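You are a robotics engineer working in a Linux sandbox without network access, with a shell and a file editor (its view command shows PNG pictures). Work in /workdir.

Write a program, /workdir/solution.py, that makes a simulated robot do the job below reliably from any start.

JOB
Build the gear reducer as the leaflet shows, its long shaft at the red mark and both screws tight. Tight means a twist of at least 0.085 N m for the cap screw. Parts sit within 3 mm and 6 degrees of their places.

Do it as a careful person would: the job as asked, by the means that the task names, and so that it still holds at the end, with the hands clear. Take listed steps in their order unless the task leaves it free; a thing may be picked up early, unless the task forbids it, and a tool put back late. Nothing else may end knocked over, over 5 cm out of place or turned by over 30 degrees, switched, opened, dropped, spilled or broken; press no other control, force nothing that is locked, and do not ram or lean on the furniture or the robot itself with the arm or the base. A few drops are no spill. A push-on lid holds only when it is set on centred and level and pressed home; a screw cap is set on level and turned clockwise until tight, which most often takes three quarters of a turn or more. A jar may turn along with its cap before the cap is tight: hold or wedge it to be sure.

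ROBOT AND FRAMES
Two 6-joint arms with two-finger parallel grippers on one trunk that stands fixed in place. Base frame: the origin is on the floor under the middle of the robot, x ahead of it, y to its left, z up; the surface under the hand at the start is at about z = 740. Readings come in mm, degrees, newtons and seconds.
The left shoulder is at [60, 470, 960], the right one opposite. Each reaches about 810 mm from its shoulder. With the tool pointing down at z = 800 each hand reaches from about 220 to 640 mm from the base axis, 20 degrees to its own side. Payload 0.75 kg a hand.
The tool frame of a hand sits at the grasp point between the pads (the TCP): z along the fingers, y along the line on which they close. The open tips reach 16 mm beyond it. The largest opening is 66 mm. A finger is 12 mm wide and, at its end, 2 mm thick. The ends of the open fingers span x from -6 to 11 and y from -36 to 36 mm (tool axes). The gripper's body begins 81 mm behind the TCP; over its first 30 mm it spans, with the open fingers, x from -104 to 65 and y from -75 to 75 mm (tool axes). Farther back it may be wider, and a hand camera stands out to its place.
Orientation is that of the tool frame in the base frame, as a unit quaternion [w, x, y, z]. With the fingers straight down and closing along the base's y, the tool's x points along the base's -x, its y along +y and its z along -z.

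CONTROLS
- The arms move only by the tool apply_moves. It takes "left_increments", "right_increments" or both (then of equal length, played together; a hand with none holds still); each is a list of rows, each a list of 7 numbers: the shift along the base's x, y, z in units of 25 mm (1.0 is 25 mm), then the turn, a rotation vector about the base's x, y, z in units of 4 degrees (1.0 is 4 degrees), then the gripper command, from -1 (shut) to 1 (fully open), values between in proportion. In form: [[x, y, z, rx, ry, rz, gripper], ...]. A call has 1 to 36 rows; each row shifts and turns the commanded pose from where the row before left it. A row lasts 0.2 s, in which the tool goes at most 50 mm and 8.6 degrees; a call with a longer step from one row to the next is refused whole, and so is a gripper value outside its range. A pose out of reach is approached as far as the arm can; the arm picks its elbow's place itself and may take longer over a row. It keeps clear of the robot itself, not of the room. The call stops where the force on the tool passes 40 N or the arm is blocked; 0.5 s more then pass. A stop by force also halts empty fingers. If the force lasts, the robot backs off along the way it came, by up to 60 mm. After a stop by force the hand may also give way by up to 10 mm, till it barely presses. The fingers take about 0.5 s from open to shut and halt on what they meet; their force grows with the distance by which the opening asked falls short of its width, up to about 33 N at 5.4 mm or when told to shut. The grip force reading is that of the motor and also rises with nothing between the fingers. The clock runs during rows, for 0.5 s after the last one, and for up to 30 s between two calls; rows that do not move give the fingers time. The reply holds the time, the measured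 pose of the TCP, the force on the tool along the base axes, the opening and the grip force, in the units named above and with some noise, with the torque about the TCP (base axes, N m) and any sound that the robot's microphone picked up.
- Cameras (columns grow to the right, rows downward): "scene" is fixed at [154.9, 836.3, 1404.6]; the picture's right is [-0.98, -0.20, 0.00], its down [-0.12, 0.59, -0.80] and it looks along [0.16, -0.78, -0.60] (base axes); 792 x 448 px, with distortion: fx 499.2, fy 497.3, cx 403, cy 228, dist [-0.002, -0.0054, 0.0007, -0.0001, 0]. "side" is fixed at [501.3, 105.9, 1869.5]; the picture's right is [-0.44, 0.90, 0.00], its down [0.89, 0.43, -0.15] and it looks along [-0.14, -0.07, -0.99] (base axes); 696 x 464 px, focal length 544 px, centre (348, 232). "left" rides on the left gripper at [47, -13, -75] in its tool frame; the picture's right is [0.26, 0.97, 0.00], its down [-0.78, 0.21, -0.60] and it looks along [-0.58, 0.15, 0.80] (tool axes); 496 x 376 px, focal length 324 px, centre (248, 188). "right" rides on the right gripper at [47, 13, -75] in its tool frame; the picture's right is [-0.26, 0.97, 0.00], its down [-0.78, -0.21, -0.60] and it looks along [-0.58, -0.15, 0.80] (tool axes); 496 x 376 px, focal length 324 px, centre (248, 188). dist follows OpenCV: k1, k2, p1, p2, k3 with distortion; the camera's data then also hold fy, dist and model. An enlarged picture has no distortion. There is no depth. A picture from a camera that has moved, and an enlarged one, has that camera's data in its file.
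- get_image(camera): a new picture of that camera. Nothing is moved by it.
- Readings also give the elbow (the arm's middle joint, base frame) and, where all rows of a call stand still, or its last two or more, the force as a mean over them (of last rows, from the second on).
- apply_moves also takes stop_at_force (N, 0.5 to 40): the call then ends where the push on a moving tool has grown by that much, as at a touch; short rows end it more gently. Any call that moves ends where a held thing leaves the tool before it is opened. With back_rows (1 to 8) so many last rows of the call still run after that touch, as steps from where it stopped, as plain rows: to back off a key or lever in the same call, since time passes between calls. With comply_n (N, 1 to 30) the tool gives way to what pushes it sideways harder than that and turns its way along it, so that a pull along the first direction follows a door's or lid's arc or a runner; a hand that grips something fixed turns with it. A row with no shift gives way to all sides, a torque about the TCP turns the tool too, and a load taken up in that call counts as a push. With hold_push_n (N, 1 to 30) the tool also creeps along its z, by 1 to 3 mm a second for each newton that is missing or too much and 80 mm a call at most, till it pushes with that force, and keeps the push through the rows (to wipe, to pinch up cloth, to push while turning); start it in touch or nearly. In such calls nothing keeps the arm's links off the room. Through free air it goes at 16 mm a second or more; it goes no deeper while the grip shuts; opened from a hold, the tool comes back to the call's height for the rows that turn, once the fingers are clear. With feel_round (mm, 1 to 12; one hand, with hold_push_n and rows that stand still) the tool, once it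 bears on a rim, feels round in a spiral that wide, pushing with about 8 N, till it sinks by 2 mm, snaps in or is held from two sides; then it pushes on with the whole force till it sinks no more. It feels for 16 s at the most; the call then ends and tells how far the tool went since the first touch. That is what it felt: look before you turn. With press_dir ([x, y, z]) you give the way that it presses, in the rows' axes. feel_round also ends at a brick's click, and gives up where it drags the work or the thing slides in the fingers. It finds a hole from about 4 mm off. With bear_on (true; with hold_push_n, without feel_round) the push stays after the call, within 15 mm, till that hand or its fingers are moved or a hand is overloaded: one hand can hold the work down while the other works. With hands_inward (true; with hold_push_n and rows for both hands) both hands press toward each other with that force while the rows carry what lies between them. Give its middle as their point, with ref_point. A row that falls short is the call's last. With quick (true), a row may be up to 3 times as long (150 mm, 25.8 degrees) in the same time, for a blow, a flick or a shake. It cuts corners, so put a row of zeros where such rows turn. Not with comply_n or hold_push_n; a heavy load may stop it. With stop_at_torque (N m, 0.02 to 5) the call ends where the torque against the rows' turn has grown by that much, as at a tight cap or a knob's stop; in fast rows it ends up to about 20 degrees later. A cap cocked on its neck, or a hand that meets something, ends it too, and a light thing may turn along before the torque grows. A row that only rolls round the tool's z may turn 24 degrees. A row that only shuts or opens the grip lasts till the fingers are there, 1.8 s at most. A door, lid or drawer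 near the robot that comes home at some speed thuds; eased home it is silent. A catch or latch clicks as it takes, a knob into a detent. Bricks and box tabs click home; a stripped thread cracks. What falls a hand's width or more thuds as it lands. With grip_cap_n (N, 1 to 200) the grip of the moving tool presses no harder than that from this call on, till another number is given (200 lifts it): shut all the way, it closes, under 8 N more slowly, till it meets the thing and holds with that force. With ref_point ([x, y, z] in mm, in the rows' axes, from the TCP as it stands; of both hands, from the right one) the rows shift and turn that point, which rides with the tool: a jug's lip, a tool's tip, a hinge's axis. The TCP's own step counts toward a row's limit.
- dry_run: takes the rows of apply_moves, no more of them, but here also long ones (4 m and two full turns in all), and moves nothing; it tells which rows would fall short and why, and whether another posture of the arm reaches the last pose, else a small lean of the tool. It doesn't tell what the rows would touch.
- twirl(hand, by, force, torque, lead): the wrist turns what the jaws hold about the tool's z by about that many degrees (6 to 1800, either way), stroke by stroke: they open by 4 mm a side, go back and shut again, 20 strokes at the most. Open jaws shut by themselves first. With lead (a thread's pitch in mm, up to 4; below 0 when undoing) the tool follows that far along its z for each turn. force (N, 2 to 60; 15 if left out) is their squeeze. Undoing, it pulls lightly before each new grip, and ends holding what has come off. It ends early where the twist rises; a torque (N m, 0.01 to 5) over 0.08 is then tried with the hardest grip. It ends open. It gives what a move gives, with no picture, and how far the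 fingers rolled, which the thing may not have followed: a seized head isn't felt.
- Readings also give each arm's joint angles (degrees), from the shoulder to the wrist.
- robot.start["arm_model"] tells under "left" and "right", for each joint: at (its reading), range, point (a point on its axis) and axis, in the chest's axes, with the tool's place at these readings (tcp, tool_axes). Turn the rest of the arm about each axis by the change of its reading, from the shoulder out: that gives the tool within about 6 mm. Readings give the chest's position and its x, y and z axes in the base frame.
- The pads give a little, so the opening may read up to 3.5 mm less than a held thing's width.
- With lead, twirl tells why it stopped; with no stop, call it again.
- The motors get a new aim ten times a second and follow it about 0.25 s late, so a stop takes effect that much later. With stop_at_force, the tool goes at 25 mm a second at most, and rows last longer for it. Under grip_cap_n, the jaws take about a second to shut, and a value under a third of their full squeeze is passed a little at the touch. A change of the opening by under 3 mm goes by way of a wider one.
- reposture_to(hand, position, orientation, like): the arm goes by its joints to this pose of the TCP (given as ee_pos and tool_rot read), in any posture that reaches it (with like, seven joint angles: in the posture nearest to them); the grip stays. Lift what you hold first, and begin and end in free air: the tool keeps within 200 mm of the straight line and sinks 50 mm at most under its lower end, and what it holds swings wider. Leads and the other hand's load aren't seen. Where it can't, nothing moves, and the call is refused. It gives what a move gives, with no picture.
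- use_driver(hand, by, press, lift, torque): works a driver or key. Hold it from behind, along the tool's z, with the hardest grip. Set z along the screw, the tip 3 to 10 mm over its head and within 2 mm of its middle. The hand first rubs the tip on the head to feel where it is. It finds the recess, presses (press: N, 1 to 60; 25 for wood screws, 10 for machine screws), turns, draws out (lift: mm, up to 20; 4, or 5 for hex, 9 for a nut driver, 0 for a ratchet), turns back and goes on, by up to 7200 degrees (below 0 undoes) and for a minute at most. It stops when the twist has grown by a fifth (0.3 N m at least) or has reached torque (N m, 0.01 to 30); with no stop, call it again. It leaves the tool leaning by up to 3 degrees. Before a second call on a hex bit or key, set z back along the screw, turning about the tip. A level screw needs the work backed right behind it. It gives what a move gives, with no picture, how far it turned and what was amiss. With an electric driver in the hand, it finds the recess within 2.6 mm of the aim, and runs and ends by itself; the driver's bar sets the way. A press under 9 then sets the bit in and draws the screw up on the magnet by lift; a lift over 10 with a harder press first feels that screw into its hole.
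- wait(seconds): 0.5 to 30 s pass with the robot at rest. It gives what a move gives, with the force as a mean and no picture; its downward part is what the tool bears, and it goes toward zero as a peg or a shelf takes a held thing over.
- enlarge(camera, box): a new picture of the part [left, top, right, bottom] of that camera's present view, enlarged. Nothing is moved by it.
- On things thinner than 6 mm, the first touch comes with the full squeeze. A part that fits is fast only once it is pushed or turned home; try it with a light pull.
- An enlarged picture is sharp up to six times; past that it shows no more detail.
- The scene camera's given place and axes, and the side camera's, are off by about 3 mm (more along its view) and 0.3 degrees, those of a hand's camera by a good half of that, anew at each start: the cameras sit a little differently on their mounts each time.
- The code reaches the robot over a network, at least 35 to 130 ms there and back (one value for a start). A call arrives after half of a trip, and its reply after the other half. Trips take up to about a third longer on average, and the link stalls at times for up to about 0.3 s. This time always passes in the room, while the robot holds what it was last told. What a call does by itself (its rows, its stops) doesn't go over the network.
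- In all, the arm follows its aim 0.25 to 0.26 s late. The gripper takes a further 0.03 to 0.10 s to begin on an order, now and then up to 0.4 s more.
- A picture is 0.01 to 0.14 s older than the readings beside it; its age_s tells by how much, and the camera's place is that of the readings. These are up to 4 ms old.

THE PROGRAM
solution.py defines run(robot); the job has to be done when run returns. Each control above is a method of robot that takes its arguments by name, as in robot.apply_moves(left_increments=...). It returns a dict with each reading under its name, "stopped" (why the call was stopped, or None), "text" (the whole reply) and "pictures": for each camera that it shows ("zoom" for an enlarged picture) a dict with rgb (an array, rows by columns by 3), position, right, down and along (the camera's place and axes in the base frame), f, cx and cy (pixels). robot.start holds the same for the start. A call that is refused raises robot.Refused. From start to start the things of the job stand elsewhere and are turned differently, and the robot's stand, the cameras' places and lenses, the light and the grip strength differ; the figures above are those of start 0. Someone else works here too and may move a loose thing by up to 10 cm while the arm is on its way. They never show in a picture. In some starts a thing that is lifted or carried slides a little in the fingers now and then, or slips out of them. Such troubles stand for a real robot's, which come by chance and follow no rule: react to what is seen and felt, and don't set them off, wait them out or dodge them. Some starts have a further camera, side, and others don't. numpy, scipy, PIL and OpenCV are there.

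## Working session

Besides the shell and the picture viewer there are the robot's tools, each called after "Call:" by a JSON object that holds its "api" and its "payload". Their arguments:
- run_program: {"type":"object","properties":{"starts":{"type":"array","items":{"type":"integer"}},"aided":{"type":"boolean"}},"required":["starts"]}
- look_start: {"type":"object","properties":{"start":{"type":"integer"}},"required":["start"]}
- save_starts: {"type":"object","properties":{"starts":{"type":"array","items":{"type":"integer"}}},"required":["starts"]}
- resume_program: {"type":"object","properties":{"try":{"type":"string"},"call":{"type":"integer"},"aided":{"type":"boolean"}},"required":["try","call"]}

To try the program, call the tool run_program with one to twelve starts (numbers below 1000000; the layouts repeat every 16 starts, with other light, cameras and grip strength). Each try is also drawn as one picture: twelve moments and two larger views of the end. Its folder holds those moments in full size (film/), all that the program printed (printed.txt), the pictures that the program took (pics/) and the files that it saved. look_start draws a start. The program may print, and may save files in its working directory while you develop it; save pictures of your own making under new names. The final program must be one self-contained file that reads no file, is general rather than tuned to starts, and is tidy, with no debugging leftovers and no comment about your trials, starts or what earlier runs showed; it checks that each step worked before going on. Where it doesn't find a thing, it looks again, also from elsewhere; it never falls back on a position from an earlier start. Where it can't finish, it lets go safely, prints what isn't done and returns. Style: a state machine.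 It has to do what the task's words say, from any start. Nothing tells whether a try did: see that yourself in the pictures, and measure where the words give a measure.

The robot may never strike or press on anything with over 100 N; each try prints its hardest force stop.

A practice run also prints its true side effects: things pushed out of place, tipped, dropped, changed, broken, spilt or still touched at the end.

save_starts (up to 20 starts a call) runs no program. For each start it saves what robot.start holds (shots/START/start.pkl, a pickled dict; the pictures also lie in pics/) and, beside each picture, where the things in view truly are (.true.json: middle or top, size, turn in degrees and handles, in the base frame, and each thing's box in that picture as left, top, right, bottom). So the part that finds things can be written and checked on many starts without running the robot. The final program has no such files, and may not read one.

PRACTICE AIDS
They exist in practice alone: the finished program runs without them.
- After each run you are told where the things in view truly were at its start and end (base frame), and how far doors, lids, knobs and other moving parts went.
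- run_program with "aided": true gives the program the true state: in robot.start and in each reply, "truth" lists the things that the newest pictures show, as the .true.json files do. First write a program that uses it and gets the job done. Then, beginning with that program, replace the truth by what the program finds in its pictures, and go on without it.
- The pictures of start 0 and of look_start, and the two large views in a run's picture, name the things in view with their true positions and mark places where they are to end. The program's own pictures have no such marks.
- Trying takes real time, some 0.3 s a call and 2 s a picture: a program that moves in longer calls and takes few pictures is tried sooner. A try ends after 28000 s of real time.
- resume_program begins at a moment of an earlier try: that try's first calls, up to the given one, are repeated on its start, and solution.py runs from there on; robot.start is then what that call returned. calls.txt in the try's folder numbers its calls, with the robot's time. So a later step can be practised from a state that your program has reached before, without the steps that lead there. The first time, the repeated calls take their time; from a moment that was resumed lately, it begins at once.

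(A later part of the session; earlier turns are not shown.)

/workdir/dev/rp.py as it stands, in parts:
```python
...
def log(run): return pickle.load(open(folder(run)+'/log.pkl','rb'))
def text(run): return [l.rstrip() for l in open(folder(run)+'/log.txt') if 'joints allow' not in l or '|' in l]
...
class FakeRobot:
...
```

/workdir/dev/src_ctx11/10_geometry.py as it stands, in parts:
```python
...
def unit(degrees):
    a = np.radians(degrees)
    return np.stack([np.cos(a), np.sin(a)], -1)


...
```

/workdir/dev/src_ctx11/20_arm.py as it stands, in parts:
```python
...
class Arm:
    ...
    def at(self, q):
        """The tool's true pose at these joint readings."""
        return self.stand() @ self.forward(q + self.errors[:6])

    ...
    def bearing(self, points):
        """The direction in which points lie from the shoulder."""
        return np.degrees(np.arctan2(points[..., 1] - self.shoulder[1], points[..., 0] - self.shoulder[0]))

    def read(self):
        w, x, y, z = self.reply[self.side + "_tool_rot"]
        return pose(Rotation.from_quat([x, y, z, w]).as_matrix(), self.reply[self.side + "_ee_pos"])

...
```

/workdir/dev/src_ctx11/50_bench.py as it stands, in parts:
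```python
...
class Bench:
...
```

View /tmp/a.png

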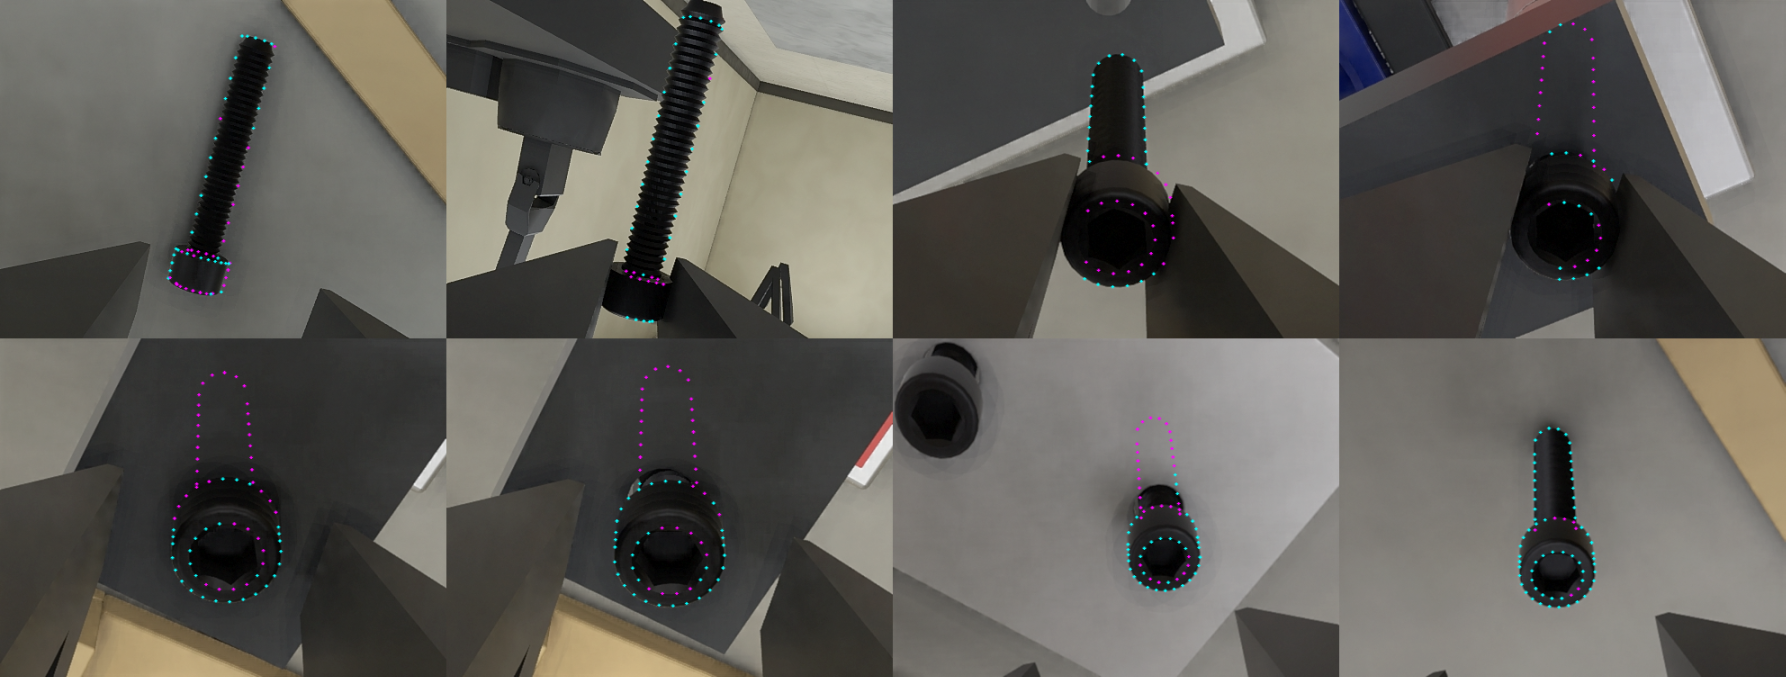

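```bash
cd /workdir; cat > /tmp/c.py <<'E'
exec(open('/workdir/dev/rp.py').read());np.set_printoptions(suppress=True,precision=1,linewidth=200)
for run in (176,178,179,182,184,186,187,188,189):
    M=log(run)['moves'];S=log(run)['snaps'];n=list(S)[-1];b=Bench(FakeRobot(run));st=[l for l in text(run) if 'stood' in l];k=0
    for arm in b.arms:
        s=[s for s in S.values() if s['side']==arm.side][-1];arm.errors=s['errors']
    for j,(side,here,path,aim,there,speed,load,F,Mo,free) in enumerate(M):
        if speed==1.5 and load:
            arm=b.arms[side=='right'];a,g,t=arm.at(here),arm.at(path[-1]),arm.at(there);r=unit(arm.bearing(g[:3,3]));d=lambda T:np.r_[(T[:2,3]-g[:2,3])@r,np.cross(np.r_[r,0],T[:3,3]-g[:3,3])[2],T[2,3]-g[2,3]]
            F0=M[j-1][7];nx=M[j+1];print(run,side[0],load[-8:],'from',d(a),'to',d(t),'after release',d(arm.at(nx[1])),'Fr,Fz',np.r_[F0[:2]@r,F0[2]],'->',np.r_[F[:2]@r,F[2]])
E
python3 /tmp/c.py
```

```text
176 r screw from [ 0.5 -0.2  3.6] to [2.  0.  3.2] after release [ 2.2 -0.3  3.4] Fr,Fz [3.3 2.1] -> [-2.3  8.5]
178 r all gear from [ 0.3 -0.7  3. ] to [ 1.2 -0.4  1.3] after release [ 1.8 -0.4  1.3] Fr,Fz [-3.6  0.9] -> [-3.4  0.2]
179 l  housing from [0.1 0.2 2.7] to [ 0.3 -0.   0.4] after release [ 0.1 -0.2  0.3] Fr,Fz [ 5.  -3.1] -> [0. 1.]
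179 l  housing from [0.4 0.3 2.8] to [ 0.5 -0.   0.2] after release [ 0.3 -0.1 -0. ] Fr,Fz [-3.1  2. ] -> [0.5 1.7]
179 r  housing from [-0.9  0.2  1.5] to [ 2.1 -0.   1.8] after release [2.6 0.  1.8] Fr,Fz [-7.1  0.3] -> [-1.6  0.6]
179 r  housing from [-0.9  0.7  2.1] to [1.6 0.8 1.9] after release [-0.2  0.7  0.6] Fr,Fz [ 3.2 -3.6] -> [0.1 1.6]
179 l bearing from [1.2 0.  4.1] to [-0.4  1.  -0.1] after release [-1.1  1.1 -1. ] Fr,Fz [-0.9 -0.4] -> [-0.7  3.4]
179 l ed shaft from [-0.6  0.1  2.8] to [ 0.7 -0.   1.3] after release [-0.4 -0.1 -2.2] Fr,Fz [-1.6 -2.1] -> [-2.7  3.6]
179 r all gear from [ 0.5 -0.4  3.8] to [ 2.3 -0.5  1.8] after release [ 2.7 -0.5  2.1] Fr,Fz [ 4.9 -3.1] -> [-4.6  1. ]
182 l  housing from [-1.   0.3  2.2] to [ 0.  -1.   0.6] after release [ 0.1 -1.   0.1] Fr,Fz [ 8.4 -2.7] -> [-6.   0.9]
182 l  housing from [0.4 0.3 2.6] to [-0.1 -0.7  0.3] after release [-0.1 -1.1 -0.8] Fr,Fz [-2.1  0.7] -> [-6.5  1.8]
182 l bearing from [ 0.9 -0.2  3.2] to [1.9 0.6 1.9] after release [1.1 0.8 0.7] Fr,Fz [-4.9  0.1] -> [-0.2  4.4]
182 l bearing from [-0.3 -0.3  2.4] to [0.2 0.4 1.2] after release [0.6 0.7 1. ] Fr,Fz [-2.3  0.4] -> [-6.1  1.1]
182 l bearing from [-0.3  0.4  2.6] to [0.7 0.3 0.7] after release [1.6 0.5 0.8] Fr,Fz [-5.6  0.6] -> [-5.7  1.8]
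182 l rt shaft from [0.3 0.3 3.3] to [ 1.7 -1.   3.3] after release [ 0.6 -0.9 -0.4] Fr,Fz [ 6.6 -1.5] -> [-4.1  3. ]
182 l ed shaft from [ 0.5 -1.1  2.7] to [0.1 0.7 0.4] after release [ 0.3  0.7 -0.1] Fr,Fz [ 2.4 -3.4] -> [-0.5  0.2]
184 r all gear from [-0.1  0.2  3.4] to [ 0.8 -1.2  0.8] after release [ 0.9 -1.8  0.7] Fr,Fz [-3.  1.] -> [-4.9  1.4]
184 r screw from [1.  0.5 4.4] to [0.6 0.9 3.9] after release [1.3 1.1 4. ] Fr,Fz [4.  7.9] -> [-0.8  9. ]
184 r screw from [ 0.9 -1.5  4.1] to [ 2.2 -0.6  3.9] after release [ 2.1 -0.3  3.9] Fr,Fz [5.8 4.8] -> [0.7 6.2]
186 r all gear from [-0.1 -0.2  2.3] to [ 0.5 -0.4 -0.3] after release [ 0.3  0.1 -0.7] Fr,Fz [-5.8  2.2] -> [0.6 1.2]
186 r rge gear from [0.3 0.2 2.1] to [-1.1 -0.5 -0.2] after release [-1.  -0.9 -0.7] Fr,Fz [ 6.1 -3.7] -> [1.1 5. ]
186 r all gear from [ 0.1 -0.3  2.7] to [-0.5 -0.4 -0.5] after release [-0.3 -0.7 -0.6] Fr,Fz [-4.2 -0.9] -> [-0.8  3.4]
186 r screw from [-0.5 -0.3  2.3] to [ 1.  -0.3  1.5] after release [ 1.3 -0.3  1.7] Fr,Fz [ 7.2 -2.4] -> [-5.   1.3]
187 l  housing from [ 0.  -0.4  3.1] to [ 0.6 -0.4  1. ] after release [ 0.7 -0.5  0.9] Fr,Fz [-3.4  2.6] -> [-5.5  2.3]
187 l  housing from [ 0.1 -0.7  2.8] to [-0.2 -0.1  0.8] after release [-0.3 -0.2  0.8] Fr,Fz [-2.4  0.6] -> [-4.7  0. ]
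187 l  housing from [-0.2 -0.7  3.2] to [ 0.9 -0.2  0.4] after release [1.3 0.1 0.2] Fr,Fz [-3.3  1.2] -> [-1.8  1. ]
187 l  housing from [-0.   0.3  2.8] to [ 0.7 -0.2 -0.1] after release [ 1.4 -0.7 -0.1] Fr,Fz [-2.9  1.4] -> [-2.6  0.8]
187 l  housing from [0.8 0.1 2.7] to [ 0.4 -0.3  0.4] after release [ 0.  -0.9  0.1] Fr,Fz [-3.1  0.3] -> [-0.8  0.8]
187 l bearing from [-0.1  1.1  2.7] to [-0.4 -1.3  0.3] after release [-0.4 -1.3  0.5] Fr,Fz [ 5.5 -2.9] -> [-0.9  6.7]
187 l ed shaft from [ 0.6 -0.9  3.5] to [ 0.9 -0.8  0.7] after release [ 1.  -0.4  0.8] Fr,Fz [0.1 0.7] -> [-1.   8.1]
188 l bearing from [-0.5  0.   1.8] to [-0.  -0.2  1.2] after release [ 0.1 -0.   0.1] Fr,Fz [ 7.8 -3. ] -> [-5.6  4. ]
188 l ng shaft from [-0.2 -0.1  2.8] to [0.6 0.4 2.9] after release [0.4 0.4 1.6] Fr,Fz [ 3.6 -1.9] -> [-5.8  2.7]
189 r screw from [-1.  -0.1  2.4] to [-0.1 -0.4  1.3] after release [-1.  -0.5  1.2] Fr,Fz [ 0.4 -2.4] -> [-2.5  1.2]
```

```bash
cd /workdir; wc -l src/*; cat dev/mk.sh; cat dev/t_full.py; cat src/15_dev.py
```

```text
   162 src/10_geometry.py
    42 src/15_dev.py
   185 src/20_arm.py
   262 src/30_edges.py
   311 src/40_shapes.py
   173 src/50_bench.py
   321 src/55_finding.py
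   305 src/60_plan.py
   169 src/70_fitting.py
   417 src/80_job.py
  2347 total
#!/bin/bash
# usage: dev/mk.sh test_file [max src number]   -> solution.py = src + test
cd /workdir; python3 - "$@" <<'P'
import sys,glob
parts=[open(f).read() for f in sorted(glob.glob('src/*.py'))]
if len(sys.argv)>1: parts+=[open(f).read() for f in sys.argv[1:]]
open('solution.py','w').write(''.join(parts))
P
python3 -m py_compile solution.py

DROPS = {170: ((0, 3, 6, 9), "blue bearing long small"), 171: ((0, 3, 6, 13, 14, 15, 18), "bridge screw hand"), 172: ((1, 4, 7, 10, 2, 5, 8), "green short large stepped")}
def dev_setup(job, n):
    plan, first, recover, lift_out, give_up = job.plan, [True], job.recover, job.lift_out, job.give_up
    keep, names = DROPS.get(n, (None, "")); names = names.split()
    def wrapped():
        if first and keep:
            job.steps = [job.steps[k] for k in keep]
            if n == 172: job.steps[3].catches = job.steps[3].catches[:2]
        first.clear()
        if job.robot.t > 2300: return job.finish
        return plan()
    def limited():
        if job.robot.t > 2300 or job.setbacks > 6: return skip
        return recover()
    def skip():
        give_up()
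        if not keep or job.robot.t > 2300 or job.arm.load: return job.finish
        job.undone.append(job.step); job.lost_at = None; return job.step_done()
    def dropping():
        state = lift_out(); arm = job.arm; name = arm.load.name.split()[0]
        if name in names:
            names.remove(name); arm.lift(25, 10); say("DROP", name, arm.held().pose[:3, 3]); arm.set_grip(arm.load.width + 8); arm.set_grip(0)
        return state
    for f, name in ((wrapped, "plan"), (limited, "recover"), (skip, "give_up"), (dropping, "lift_out")):
        f.__name__ = name; setattr(job, name, f)
#devblock
import pickle, time, os, traceback, re
np.set_printoptions(suppress=True, precision=1, linewidth=250)
MOVES = []; SNAPS = {}; LOG = []; ROBOT = []
def say(*a):
    if not LOG: LOG.append(open("log.txt", "w"))
    text = " ".join(str(round(float(x), 2) if isinstance(x, (float, np.floating)) else x) for x in a)
    LOG[0].write(re.sub(r"\[ +", "[", re.sub(r"(?<=\S)  +", " ", text)) + "\n"); LOG[0].flush()
def show(tag, v, *items):
    n = ROBOT[0].calls + 1
    SNAPS[n].setdefault("shown", []).append((tag, [(getattr(m, "name", ""), isinstance(m, Assembly), T) for m, T, _ in items]))
    return "[p%d]" % n
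def snapshot(bench, arm):
    r = ROBOT[0]
    SNAPS[r.calls + 1] = dict(side=arm.side, errors=arm.errors.copy(), mount=arm.mount, opening=arm.opening(), load=arm.load and arm.load.name, in_hand=None if arm.in_hand is None else arm.in_hand.copy(), table=bench.table,
        base=bench.reducer.pose.copy(), things=[(t.shape.name, t.pose.copy()) for t in bench.things], seated=[(t.shape.name, t.pose.copy()) for t in bench.reducer.shape.things], truth=r.last.get("truth"))
def truth_near(bench, thing):
    T = ROBOT[0].last.get("truth") or []; T = T["things"] if isinstance(T, dict) else T
    return [(t["centre"], t["yaw"], t["tilt"]) for t in T if t["name"].split()[-1] == thing.shape.name.split()[-1] and norm(np.array(t["centre"][:2]) - thing.pose[:2, 3]) < 35]
class Counted:
    def __init__(self, robot):
        self._robot, self.start, self.Refused, self.calls, self.last, self.t, self.stops = robot, robot.start, robot.Refused, 0, robot.start, 0, ""
        ROBOT[:] = [self]
    def __getattr__(self, name):
        def call(**k):
            self.calls += 1
            self.last = r = getattr(self._robot, name)(**k)
            self.t = r.get("t", self.t)
            if name == "apply_moves":
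                extra = [l for l in r["text"].split("\n") if not re.match(r"(t|left_.*|right_.*|chest .*|truth):|.* joints allow a turn", l) and l != self.stops]
                for l in extra:
                    if l.startswith("stops so far"): self.stops = l
                if extra: say("      TEXT", self.calls, " | ".join(extra)[:260])
            return r
        return call
def dev_run(job):
    n = int(os.getcwd().split("start")[-1])
    if "dev_setup" in globals(): dev_setup(job, n)
    try: job.run()
    except Exception: say(traceback.format_exc()); print(traceback.format_exc()[-400:])
    finally: pickle.dump(dict(moves=MOVES, snaps=SNAPS), open("log.pkl", "wb"))
#enddev
```

```bash
cd /workdir; cat src/80_job.py
```

```text
# ---------------------------------------------------------------- the job, as a state machine

SETBACKS_PER_STEP = 14
JAMS_PER_GRIP = 4
TIGHT = 0.095  # N m; a little more than the job asks
STROKE_OPENING = 19.0


def spread_out(arm, tools, count):
    """Some of the tool poses that differ much in the arm's posture, in the order of a short tour."""
    postures = arm.joints(tools) * [2, 2, 2, 1, 1, 0.6]
    apart = norm(postures[:, None] - postures, axis=2)
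    chosen = [tools[:, 2, 3].argmax()]
    while len(chosen) < min(count, len(tools)):
        chosen.append(apart[:, chosen].min(1).argmax())
    tour = [chosen.pop(0)]
    while chosen:
        tour.append(chosen.pop(apart[tour[-1], chosen].argmin()))
    return tools[tour]


class Job:
    """Each state is a method that does one thing, checks it and returns the next state. A setback leads to recover."""

    def __init__(self, robot):
        self.robot, self.bench = robot, Bench(robot)
        self.reducer = self.bench.reducer
        self.steps = leaflet()  # those that are still to be done
        self.undone = []        # those that were passed over
        self.arm = self.bench.arms[0]
        self.leg = self.turn = self.placed = self.felt = self.strokes = None
        self.trouble = self.lost_at = None
        self.calibrated = False
        self.setbacks = self.jams = 0

    def run(self):
        state = self.find_base
        while state:
            say("--", state.__name__, self.arm.side[0], self.steps and self.step.shape.name, "t", self.robot.t, "call", self.robot.calls)  #dev
            try:
                state = state()
            except (Setback, self.robot.Refused, ValueError) as trouble:
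                if isinstance(trouble, ValueError): say(traceback.format_exc())  #dev
                state = self.after(trouble, self.recover)

    def after(self, trouble, state):
        """Counts a setback; the state is the one to go on with, unless there have been too many."""
        say("!!!!", repr(trouble))  #dev
        self.trouble = trouble
        self.setbacks += 1
        return state if self.setbacks <= SETBACKS_PER_STEP else self.give_up

    @property
    def step(self):
        return self.steps[0]

    def missing(self):
        """The shapes that are still needed and whose place isn't known."""
        needed = Counter(step.shape for step in self.steps if isinstance(step, Step))
        needed.subtract([thing.shape for thing in self.bench.things] + [self.arm.load])
        if not len(self.bench.area):
            stands = [shape for shape in (RACK, TOOL_BLOCK) if not self.bench.all_of(shape)]
            return [shape for shape in +needed if shape.paint != "odd"] + stands
        return list(+needed)

    def goal(self):
        """The pose in which the load is to be seated."""
        return self.step.pose(self.reducer) @ spin(self.turn)

    def step_done(self):
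        self.steps.pop(0)
        self.setbacks = self.jams = 0
        return self.plan

    # ---- getting to know the bench

    def find_base(self):
        bench = self.bench

        def missing():
            return [] if self.reducer in bench.things else [BASE]

        for arm in bench.arms:
            if arm not in bench.fingers:
                bench.measure_fingers(arm, self.robot.start["pictures"][arm.side])
            if missing():
                notice(bench, arm, missing)
        search(bench, missing, np.array([450.0, 0.0]))
        if missing():
            raise Setback("the base is nowhere to be seen")
        return self.calibrate

    def calibrate(self):
        """Looks at the base from several sides with each arm, to learn where the hands truly are."""
        bench, sightings, left_over = self.bench, [], np.inf
        for number, arm in enumerate(bench.arms):
            bench.make_way_for(arm)
            tools = bench.viewpoints(arm, self.reducer.pose[:3, 3] + [0, 0, 30], (250, 320, 400), (-10, 5, 20, 35),
                                     (-40, -20, 0, 20, 40), (-15, 0, 15), 40)
            seen = 0
            for tool in spread_out(arm, tools[tools[:, 2, 3] > bench.table + 170], 6):
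                bench.travel(arm, tool)
                view = bench.look(arm, surroundings(self.reducer, 10 if seen > 1 else 45))
                match = fit(view, BASE, self.reducer.pose @ spin(np.arange(-6, 7, 3)), LOOSELY, 20 if seen > 1 else 60)
                for _ in range(2):
                    match = fit(view, BASE, match.pose, LOOSELY)
                if match.quality > 0.55:
                    sightings.append((number, arm.joints(view.tool), inv(view.T) @ match.pose, match.weights([0.12] * 3 + [0.6] * 3)))
                    left_over, seen = bench.calibrate(sightings), seen + 1
                say("  calib", match.quality, match.count, left_over, show("calib", view, (BASE, match.pose, ())))  #dev
            if seen < 4 or left_over > 1.2:
                for other in bench.arms:
                    other.errors[:6] = other.errors[12:] = 0
                bench.things, bench.table = [], TABLE
                raise Setback("the pictures of the base don't agree")
        say("  errors", *[arm.errors for arm in bench.arms], bench.table, self.reducer.pose[:3, 3], yaw_of(self.reducer.pose))  #dev
        self.calibrated = True
        return self.take_stock

    def take_stock(self):
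        bench = self.bench
        search(bench, self.missing, self.lost_at)
        self.lost_at = None
        if not len(bench.area) and (not self.missing() or self.setbacks):
            bench.area = np.vstack([thing.pose[:2, 3] for thing in bench.things] + [surroundings(self.reducer, 0)[:, :2]])
        say("  stock", [shape.name for shape in self.missing()])  #dev
        if not len(bench.area) or self.step.shape in self.missing() and not bench.all_of(self.step.shape):
            raise Setback("not found: " + ", ".join(shape.name for shape in self.missing()))
        return self.plan

    # ---- fetching a part

    def plan(self):
        if not self.steps:
            return self.finish
        if isinstance(self.step, Tightening):
            return self.reach_screw
        if self.lost_at is not None or not len(self.bench.area) or not self.bench.all_of(self.step.shape):
            return self.take_stock
        self.leg = best_leg(self.bench, self.step)
        if not self.leg:
            raise Lost(self.step.shape, self.bench.all_of(self.step.shape)[0].pose[:3, 3], "can't be reached")
        say("===== leg", self.step.shape.name, self.leg.arm.side, self.leg.cost, "pitch", self.leg.pitch, self.leg.heading, self.leg.thing.pose[:3, 3], self.leg.spot is not None and self.leg.spot[:2, 3])  #dev
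        self.arm, self.jams = self.leg.arm, 0
        return self.approach

    def approach(self):
        """Goes over the thing and looks whether it is still there."""
        bench, arm, leg, thing = self.bench, self.arm, self.leg, self.leg.thing
        shape, before = thing.shape, thing.pose
        bench.make_way_for(arm)
        arm.grip = min(shape.width + 2 * GAP, MAX_OPENING)
        bench.travel(arm, shift(z=overhang(thing) + 25) @ leg.tool())
        inspect(bench, arm, thing)
        turned = yaw_of(inv(before) @ thing.pose)
        turned -= wrap(turned, shape.grips) if is_upright(before) else 0
        leg.heading -= turned
        if norm(to_twist(inv(before) @ thing.pose @ spin(-turned)) * [1, 1, 0.3, 1, 1, 1]) > 8:
            return self.after("the %s has moved" % shape.name, self.plan)
        return self.grasp

    def grasp(self):
        bench, arm, thing, tool = self.bench, self.arm, self.leg.thing, self.leg.tool()
        shape = thing.shape
        above = shift(z=overhang(thing) + 8) @ tool
        if norm(above[:3, 3] - arm.tool()[:3, 3]) > 40:
            bench.travel(arm, shift(z=17) @ above)
        arm.settle(above, 2.5)
        arm.line(tool, 10)
        arm.settle(tool, 1.2)
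        miss = to_twist(inv(tool) @ arm.tool())  #dev
        arm.set_grip(0)
        say("  grasp", miss, arm.opening())  #dev
        bench.things.remove(thing)
        if not shape.width - 4.5 < arm.opening() < shape.width + 2:
            bench.mishaps.append(tool)
            arm.set_grip(shape.width + 2 * GAP)
            arm.lift(overhang(thing) + 10, 6)
            raise Lost(shape, thing.pose[:3, 3], "wasn't caught")
        arm.load, arm.in_hand = shape, squared(shape, inv(arm.tool()) @ thing.pose)
        off = inv(self.step.pose(self.reducer)) @ thing.pose
        if shape.on_shaft and norm(off[:2, 3]) < 5 and tilt_of(off) < 6 and off[2, 3] < self.step.entry + 3 and self.setbacks < 5:
            self.turn, self.leg.spot = yaw_of(off), None
            return self.insert
        return self.lift_out

    def lift_out(self):
        """Lifts the load clear of what it stands in or beside."""
        arm, foot = self.arm, self.arm.held().pose[:3, 3]
        clear, place = self.bench.support(foot + [0, 0, 200]), self.step.pose(self.reducer)[:3, 3]
        if norm((foot - place)[:2]) < 15:
            clear = max(clear, place[2] + self.step.entry)
        if arm.lift(12, 4) or arm.lift(max(clear - foot[2], 18), 10):
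            raise Setback("the %s doesn't come up" % arm.load.name)
        return self.present if self.leg.spot is None else self.set_down

    def set_down(self):
        """Puts the load on a free part of the table, to take it again with another grip or hand."""
        bench, arm, shape = self.bench, self.arm, self.arm.load
        for _ in range(4):
            P = aim_at_table(bench, arm, self.leg.spot)
            if P is None:
                raise Setback("there is no room for the " + shape.name)
            bench.travel(arm, shift(z=60) @ P @ inv(arm.in_hand))
            sight_load(bench, arm)
            notice(bench, arm, self.missing)
            if room_at(bench, shape, P[:3, 3]) > 10 and np.isfinite(strain(arm, P @ inv(arm.in_hand), 0)):
                break
            self.leg.spot = None
        arm.line(shift(z=7) @ P @ inv(arm.in_hand), 10)
        sight_load(bench, arm)
        tool = P @ inv(arm.in_hand)
        arm.settle(shift(z=3) @ tool, 0.8)
        arm.line(shift(z=0.3) @ tool, 1.5)
        thing = self.let_go()
        say("  stood", to_twist(inv(P) @ thing.pose))  #dev
        thing.pose = upright([*thing.pose[:2, 3], bench.table], yaw_of(thing.pose)) if is_upright(P) else P
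        bench.things.append(thing)
        inspect(bench, arm, thing)
        return self.plan

    def let_go(self):
        """Opens the fingers and draws them off upward; gives the thing as it was held last."""
        arm, thing = self.arm, self.arm.held()
        arm.load = None
        arm.set_grip(thing.shape.width + 2 * RELEASE_GAP)
        arm.lift(8, 4)
        arm.grip = min(thing.shape.width + 2 * GAP, MAX_OPENING)
        arm.lift(overhang(thing) + 17, 10)
        return thing

    # ---- seating it

    def hover(self):
        step = self.step
        return shift(*step.offset(self.reducer, step.entry), step.entry + HOVER) @ self.goal() @ inv(self.arm.in_hand)

    def entrance(self):
        return self.goal()[:3, 3] + [0, 0, self.step.entry]

    def present(self):
        """Brings the load high over the reducer, and looks whether that still stands where it did."""
        bench, arm = self.bench, self.arm
        self.turn = aim_at_place(bench, arm, self.step)
        if self.turn is None:
            return self.set_aside
        mates = self.step.mates(self.reducer.shape)
        bench.travel(arm, vantage(bench, arm, self.hover(), self.entrance(), mates))
        sight_load(bench, arm)
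        looker = arm if sight_base(bench, arm, self.entrance(), wide=True) else find_reducer(bench, arm)
        for mate in mates:
            sight_part(bench, looker, mate, self.entrance())
        return self.line_up

    def line_up(self):
        bench, arm = self.bench, self.arm
        self.turn = aim_at_place(bench, arm, self.step)
        if self.turn is None:
            return self.set_aside
        bench.make_way_for(arm)
        bench.travel(arm, self.hover())
        sight_load(bench, arm)
        sight_base(bench, arm, self.entrance())
        if self.step.shape in (BEARING, SCREW) or isinstance(self.step.shape, Shaft):
            sight_part(bench, arm, self.step.mates(self.reducer.shape)[0], self.entrance())
        return self.insert

    def insert(self):
        bench, arm = self.bench, self.arm
        fitting = Fitting(bench, arm, self.step, self.goal())
        fitting.run()
        sight_load(bench, arm)
        say("  inserted", fitting.where())  #dev
        if not fitting.is_past(self.step.hold + 0.5):
            raise Jam("the %s hangs %.0f mm above its place" % (arm.load.name, fitting.height()))
        self.felt = fitting.height() < self.step.play + 1
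        return self.release

    def release(self):
        self.placed = self.let_go()
        return self.check

    def check(self):
        """Looks whether the thing sits in its place; if it doesn't, it counts as a loose thing again."""
        bench, thing, mates = self.bench, self.placed, self.step.mates(self.reducer.shape)
        if thing.shape.bore:  # the shaft has turned along with the gear
            mates[0].pose = upright(mates[0].pose[:3, 3], yaw_of(inv(self.reducer.pose) @ thing.pose))
        if check_seated(bench, self.arm, self.step, thing, self.felt):
            self.reducer.shape.seat(thing, inv(self.reducer.pose) @ thing.pose, self.step.place[2, 3])
            self.reducer.shape.things.append(thing)
            return self.step_done()
        bench.things.append(thing)
        for mate in mates:
            sight_part(bench, self.arm, mate, self.entrance())
        raise Setback("the %s doesn't sit in its place" % thing.shape.name)

    def set_aside(self):
        """Gives up the present grip."""
        self.leg.spot = None
        return self.after("the %s can't be seated with this grip" % self.arm.load.name, self.set_down)

    # ---- the screws

    def screw(self):
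        return next(thing for thing in self.reducer.shape.things
                    if thing.shape is SCREW and abs(thing.pose[0, 3] - self.step.along) < 30)

    def on_head(self, height, heading):
        """The tool on the screw's head, or that far above."""
        head = carry(self.reducer.pose @ self.screw().pose, [[0, 0, SCREW.pinch]])[0]
        return hand_pose(head + np.multiply.outer(height, [0, 0, 1]), heading, self.strokes.pitch)

    def reach_screw(self):
        bench, screw = self.bench, self.screw()
        screw.pose[:2, 3] = self.step.along, 0
        head = carry(self.reducer.pose @ screw.pose, [[0, 0, SCREW.pinch]])[0]
        self.strokes = stroke_plan(bench, head)
        if not self.strokes:
            raise Setback("no hand reaches the screw")
        self.arm, first = self.strokes.arm, self.strokes.first
        say("===== strokes", self.arm.side, self.strokes.pitch, first, self.strokes.last)  #dev
        bench.make_way_for(self.arm)
        self.arm.grip = STROKE_OPENING
        bench.travel(self.arm, vantage(bench, self.arm, self.on_head(0, first), head))
        if not sight_base(bench, self.arm, head, wide=True):
            find_reducer(bench, self.arm)
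        bench.make_way_for(self.arm)
        self.arm.grip = STROKE_OPENING
        bench.travel(self.arm, self.on_head(15, first))
        sight_part(bench, self.arm, screw, head)
        self.arm.line(self.on_head(3, first), 7)
        return self.stroke

    def stroke(self):
        """Turns the screw by its head as far as the wrist goes, or till the twist has grown to that of a tight screw."""
        arm, screw, step, strokes = self.arm, self.screw(), self.step, self.strokes
        sight_part(self.bench, arm, screw, arm.tool()[:3, 3])
        arm.settle(self.on_head(0.5, strokes.first), 1.2)
        arm.set_grip(0)
        if arm.opening() < SCREW.width - 3:
            raise Setback("the screw's head wasn't caught")
        headings, standing_out = np.linspace(strokes.first, strokes.last, 14), max(screw.pose[2, 3] - SCREW_SEAT, 0)
        tools = self.on_head(-np.minimum((strokes.first - headings) / 360, standing_out), headings)
        stopped = arm.follow(arm.joints(tools[1:]), 45, 15, free=False, quick=True, stop_at_torque=TIGHT)
        reached = headings.mean() + wrap(yaw_of(arm.tool() @ pose(DOWN)) - headings.mean())
        step.turned += strokes.first - reached
        step.stops += bool(stopped and "torque" in stopped and (standing_out < 3.5 or step.turned > 360 * THREAD))
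        say("  stroke", step.turned, strokes.first - reached, arm.opening(), arm.force(), arm.reply[arm.side + "_moment"], stopped)  #dev
        arm.set_grip(STROKE_OPENING)
        if step.stops >= 2 or step.turned > 360 * (THREAD + 4):
            return self.leave_screw
        arm.follow(arm.joints(self.on_head(1.5, np.linspace(reached, strokes.first, 14)[1:])), 45, 15, quick=True)
        return self.stroke

    def leave_screw(self):
        self.arm.lift(25, 8)
        self.screw().pose[:2, 3] = self.step.along, 0
        if not self.step.stops:
            self.undone.append(self.step)
        return self.step_done()

    # ---- trouble, and the end

    def recover(self):
        """Gets the hand clear, and goes on with the load if there is one."""
        arm, trouble = self.arm, self.trouble
        if isinstance(trouble, Lost):
            self.lost_at = trouble.point
        if not self.calibrated:
            return self.find_base
        if not isinstance(trouble, Lost):
            self.bench.mishaps.append(arm.tool())
        if not arm.load:
            if arm.grip < 1:
                arm.set_grip(arm.opening() + 2 * GAP)
            arm.lift(40, 6)
            return self.plan
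        if not isinstance(trouble, Jam):
            arm.lift(30, 6)
            return self.present if self.leg.spot is None and self.setbacks % 3 else self.set_aside
        arm.lift(6, 3, free=False)
        arm.lift(max(self.hover()[2, 3] - arm.tool()[2, 3], 10), 7)
        self.jams += 1
        return self.present if self.jams < JAMS_PER_GRIP else self.set_aside

    def give_up(self):
        print("Giving up:", self.trouble)
        try:
            if self.arm.load:
                self.leg.spot = None
                self.arm.lift(100, 7)
                self.set_down()
        except (Setback, self.robot.Refused) as trouble:
            print("While letting go:", trouble)
        return self.finish

    def finish(self):
        for arm in self.bench.arms:
            try:
                if not arm.load:
                    arm.set_grip(max(arm.grip, arm.opening() + 2 * GAP))
                self.bench.park(arm)
            except (Setback, self.robot.Refused) as trouble:
                print("While drawing back:", trouble)
        if self.undone or self.steps:
            return print("Not done:", (self.undone + self.steps)[0], "and", len(self.undone + self.steps) - 1, "more")  #dev
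            print("Not done:", "; ".join(map(str, self.undone + self.steps)))
        else:
            print("The reducer is built and both screws are tight.")


def run(robot):
    robot = Counted(robot)  #dev
    return dev_run(Job(robot))  #dev
    Job(robot).run()
```

```bash
cd /workdir; cat src/70_fitting.py
```

```text
# ---------------------------------------------------------------- fitting a held thing into its place

DIPS = 12  # at one catch


class Fitting:
    """Takes what the arm holds down to its place, the pose P, past the catches of the step.

    Each of the ways past a catch (seek, corner, swing, mesh) tells whether it worked."""

    def __init__(self, bench, arm, step, P):
        self.bench, self.arm, self.step, self.P = bench, arm, step, P
        self.offset = np.zeros(2)  # of the mouth that it goes for
        self.trim = np.zeros(2)    # what seeking has added to that
        self.landed = np.zeros(2)  # where, counted from the mouth, the last dip came down

    def miss(self):
        """How far the held thing is from its place."""
        return self.arm.held().pose[:3, 3] - self.P[:3, 3]

    def where(self): return np.r_[turn_of(self.arm.held().pose @ inv(self.P)), self.miss() - [*self.offset, 0]]  #dev
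    def height(self):
        return self.miss()[2]

    def is_past(self, level):
        return self.height() < level - np.clip(0.3 * level, 2.1, 3.5)

    def goes_past(self, level):
        """Whether the thing has passed the catch; where that is in doubt, it is pushed a little farther."""
        if self.height() < level - 1 and not self.is_past(level):
            self.move(max(level - 8, -3), 2)
            say("     more", self.where(), self.arm.force())  #dev
        return self.is_past(level)

    def tool_at(self, height):
        return shift(*(self.offset + self.trim), height) @ self.P @ inv(self.arm.in_hand)

    def follow(self, tools, speed, turn):
        if self.arm.follow(self.arm.joints(tools), speed, turn, free=False):
            raise Jam("the %s was stopped on its way in" % self.step.shape.name)

    def move(self, height, speed):
        self.follow(self.arm.straight(self.tool_at(height)), speed, 7)

    def dip(self, level, attempt=0):
        """Comes down on the catch from just above; tells whether the thing went past."""
        if self.height() > self.step.entry + HOVER / 2:
            self.arm.line(self.tool_at(level + 5), 7)
            self.arm.settle(self.tool_at(level + 2.5), 0.8)
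        elif attempt or self.height() > level + 6:
            if attempt:
                self.move(level + 4.5, 4)
            if attempt % 3 == 2:
                sight_load(self.bench, self.arm)
            self.move(level + 3, 6)
        before = self.miss()
        was = self.where()  #dev
        self.move(level - 4.5 - min(attempt, 1), 2)
        self.landed = (0.65 * before + 0.35 * self.miss())[:2] - self.offset
        say("   dip", attempt, level, self.trim, was, self.where(), self.arm.force())  #dev
        return self.goes_past(level)

    def seek(self, level, capture):
        """Dips at one spot after another, each time where the mouth most likely is."""
        spots = capture * np.column_stack(grid(np.linspace(-3, 3, 25), np.linspace(-3, 3, 25)))
        chance, drifts = np.exp(-0.5 * (norm(spots, axis=1) / capture) ** 2), []
        for attempt in range(DIPS):
            if self.dip(level, attempt):
                return True
            drifts.append(self.landed - self.trim)
            chance *= 1 - 0.8 * np.exp(-(norm(spots - self.landed, axis=1) / capture) ** 2)
            self.trim = np.clip(spots[chance.argmax()] - np.sum(drifts[-4:], 0) / (len(drifts[-4:]) + 0.5), -7, 7)
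        return False

    def way_by_corner(self, corner, stages):
        """Tool poses by stage: how far the flange's corner goes outward, its height, and the tilt and the turn about it."""
        outward = self.P[:3, :2] @ np.sign(corner)
        axis, tip = np.cross([0, 0, 1], outward) / norm(outward), carry(self.P, [[*corner, 0]])[0]
        return np.array([pose(p=reach * outward + [0, 0, height]) @ about(tip, from_twist(np.r_[tilt * axis + [0, 0, turn], 0, 0, 0]))
                         for reach, height, tilt, turn in stages]) @ self.tool_at(0)

    def outer_corners(self):
        away = unit(self.arm.bearing(self.P[:3, 3]))
        return sorted(self.step.shape.corners, key=lambda corner: -away @ self.P[:2, :2] @ np.sign(corner))

    def corner(self, level, tilt):
        """Dips a corner of the flange into the pocket, pushes it against two walls and wriggles the rest in."""
        arm, corners = self.arm, self.outer_corners()
        for k in (0, 0, 1, 0, 1, 2):
            above, down, against, *rest = self.way_by_corner(corners[k], [
                (-3.5, level + 4, tilt, 0), (-3.5, 0.5, tilt, 0), (4, 0, tilt, 0), (4, -1, 2, 2), (4, -1.5, 1, -2), (4, -2.5, 0, 0)])
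            arm.line(above, 7, turn=3)
            arm.line(above, 7, turn=3)
            for tools in ([down], [against], rest):
                self.follow(np.array(tools), 2.5, 1.5)
                say("   corner", k, to_twist(inv(tools[-1] @ arm.in_hand) @ arm.held().pose), arm.force())  #dev
            sight_load(self.bench, arm)
            say("   cornered", self.where())  #dev
            if self.is_past(level) and tilt_of(arm.held().pose) < 2.5:
                self.move(-1, 3)
                return True
            self.move(level + 10, 4)
            sight_base(self.bench, arm, self.P[:3, 3])
            self.P = self.bench.reducer.pose @ self.step.place @ spin(180 * round(yaw_of(inv(self.bench.reducer.pose @ self.step.place) @ self.P) / 180))
        return False

    def room_to_turn(self, level):
        """How far the hand can swing round the thing, clockwise (negative) and the other way."""
        ends = []
        for turns in np.outer([-1, 1], np.arange(0, 76, 5.0)):
            tools = about(self.P[:3, 3], spin(turns)) @ self.tool_at(level)
            room = self.bench.clearance(tools, hand_points(self.step.shape.width, False), 10)
            fine = (self.arm.ease(tools) > 0) & (room > min(3, room[0] - 0.5))
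            ends.append(turns[max(np.argmin(np.r_[fine, False]) - 1, 0)])
        return ends

    def swing(self, level, angle):
        """Turns the thing to and fro while it bears lightly on the flats, farther each time, till it drops over them."""
        if self.dip(level):
            return True
        for attempt, wanted in enumerate(angle * np.array([1, -2, 4, -8, 8, -8, 8])):
            turn = np.clip(wanted, *self.room_to_turn(level))
            axis = self.P[:3, 3] + [*(self.offset + self.trim), 0]
            self.follow(about(axis, spin(np.linspace(0, turn, 9)[1:])) @ self.tool_at(level - 3.5), 10, 4)
            self.P = self.P @ spin(turn)
            say("   swung", turn, self.where(), self.arm.force())  #dev
            if self.goes_past(level):
                return True
            if attempt:
                self.trim = 1.5 * unit(137.0 * attempt) * (attempt > 1)
                if self.dip(level, attempt):
                    return True
        return False

    def mesh(self, level, angle):
        """Turns the gear, with its shaft, till its teeth stand over the gaps of its partner's."""
        reducer, shape = self.bench.reducer, self.step.shape
        partner = reducer.shape.partner(self.step)
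        gap = shape.period / 2 - yaw_of(partner.pose) * shape.period / partner.shape.period
        gap += np.degrees(((inv(reducer.pose) @ self.arm.held().pose)[1, 3] - partner.pose[1, 3]) / shape.radius)
        meshing = self.P @ spin(wrap(gap - yaw_of(inv(reducer.pose) @ self.P), shape.period))
        self.offset, self.trim = self.miss()[:2], 1.5 * reducer.pose[:2, 0]
        for attempt, turn in enumerate(angle * np.array([0, 1, -1, 2, -2, 0.5, -0.5, 1.5, -1.5, 0])):
            if self.height() < level + 2:
                self.move(level + 3, 4)
            self.P = meshing @ spin(turn)
            if self.dip(level, attempt):
                self.trim = np.zeros(2)
                return True
        return False

    def push_home(self):
        stalls = 0
        while self.height() > self.step.play and stalls < self.step.pushes:
            before = self.height()
            self.move(max(before - 9, -2) - 1.5 * stalls, 4)
            say("   down", self.where(), self.arm.force())  #dev
            if self.height() > max(before - 1.5, self.step.play):
                stalls += 1
                sight_load(self.bench, self.arm)

    def run(self):
        for level, cure, size in self.step.catches:
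            self.offset = self.step.offset(self.bench.reducer, level)
            if not self.is_past(level) and not getattr(self, cure)(level, size):
                return
        self.push_home()
```

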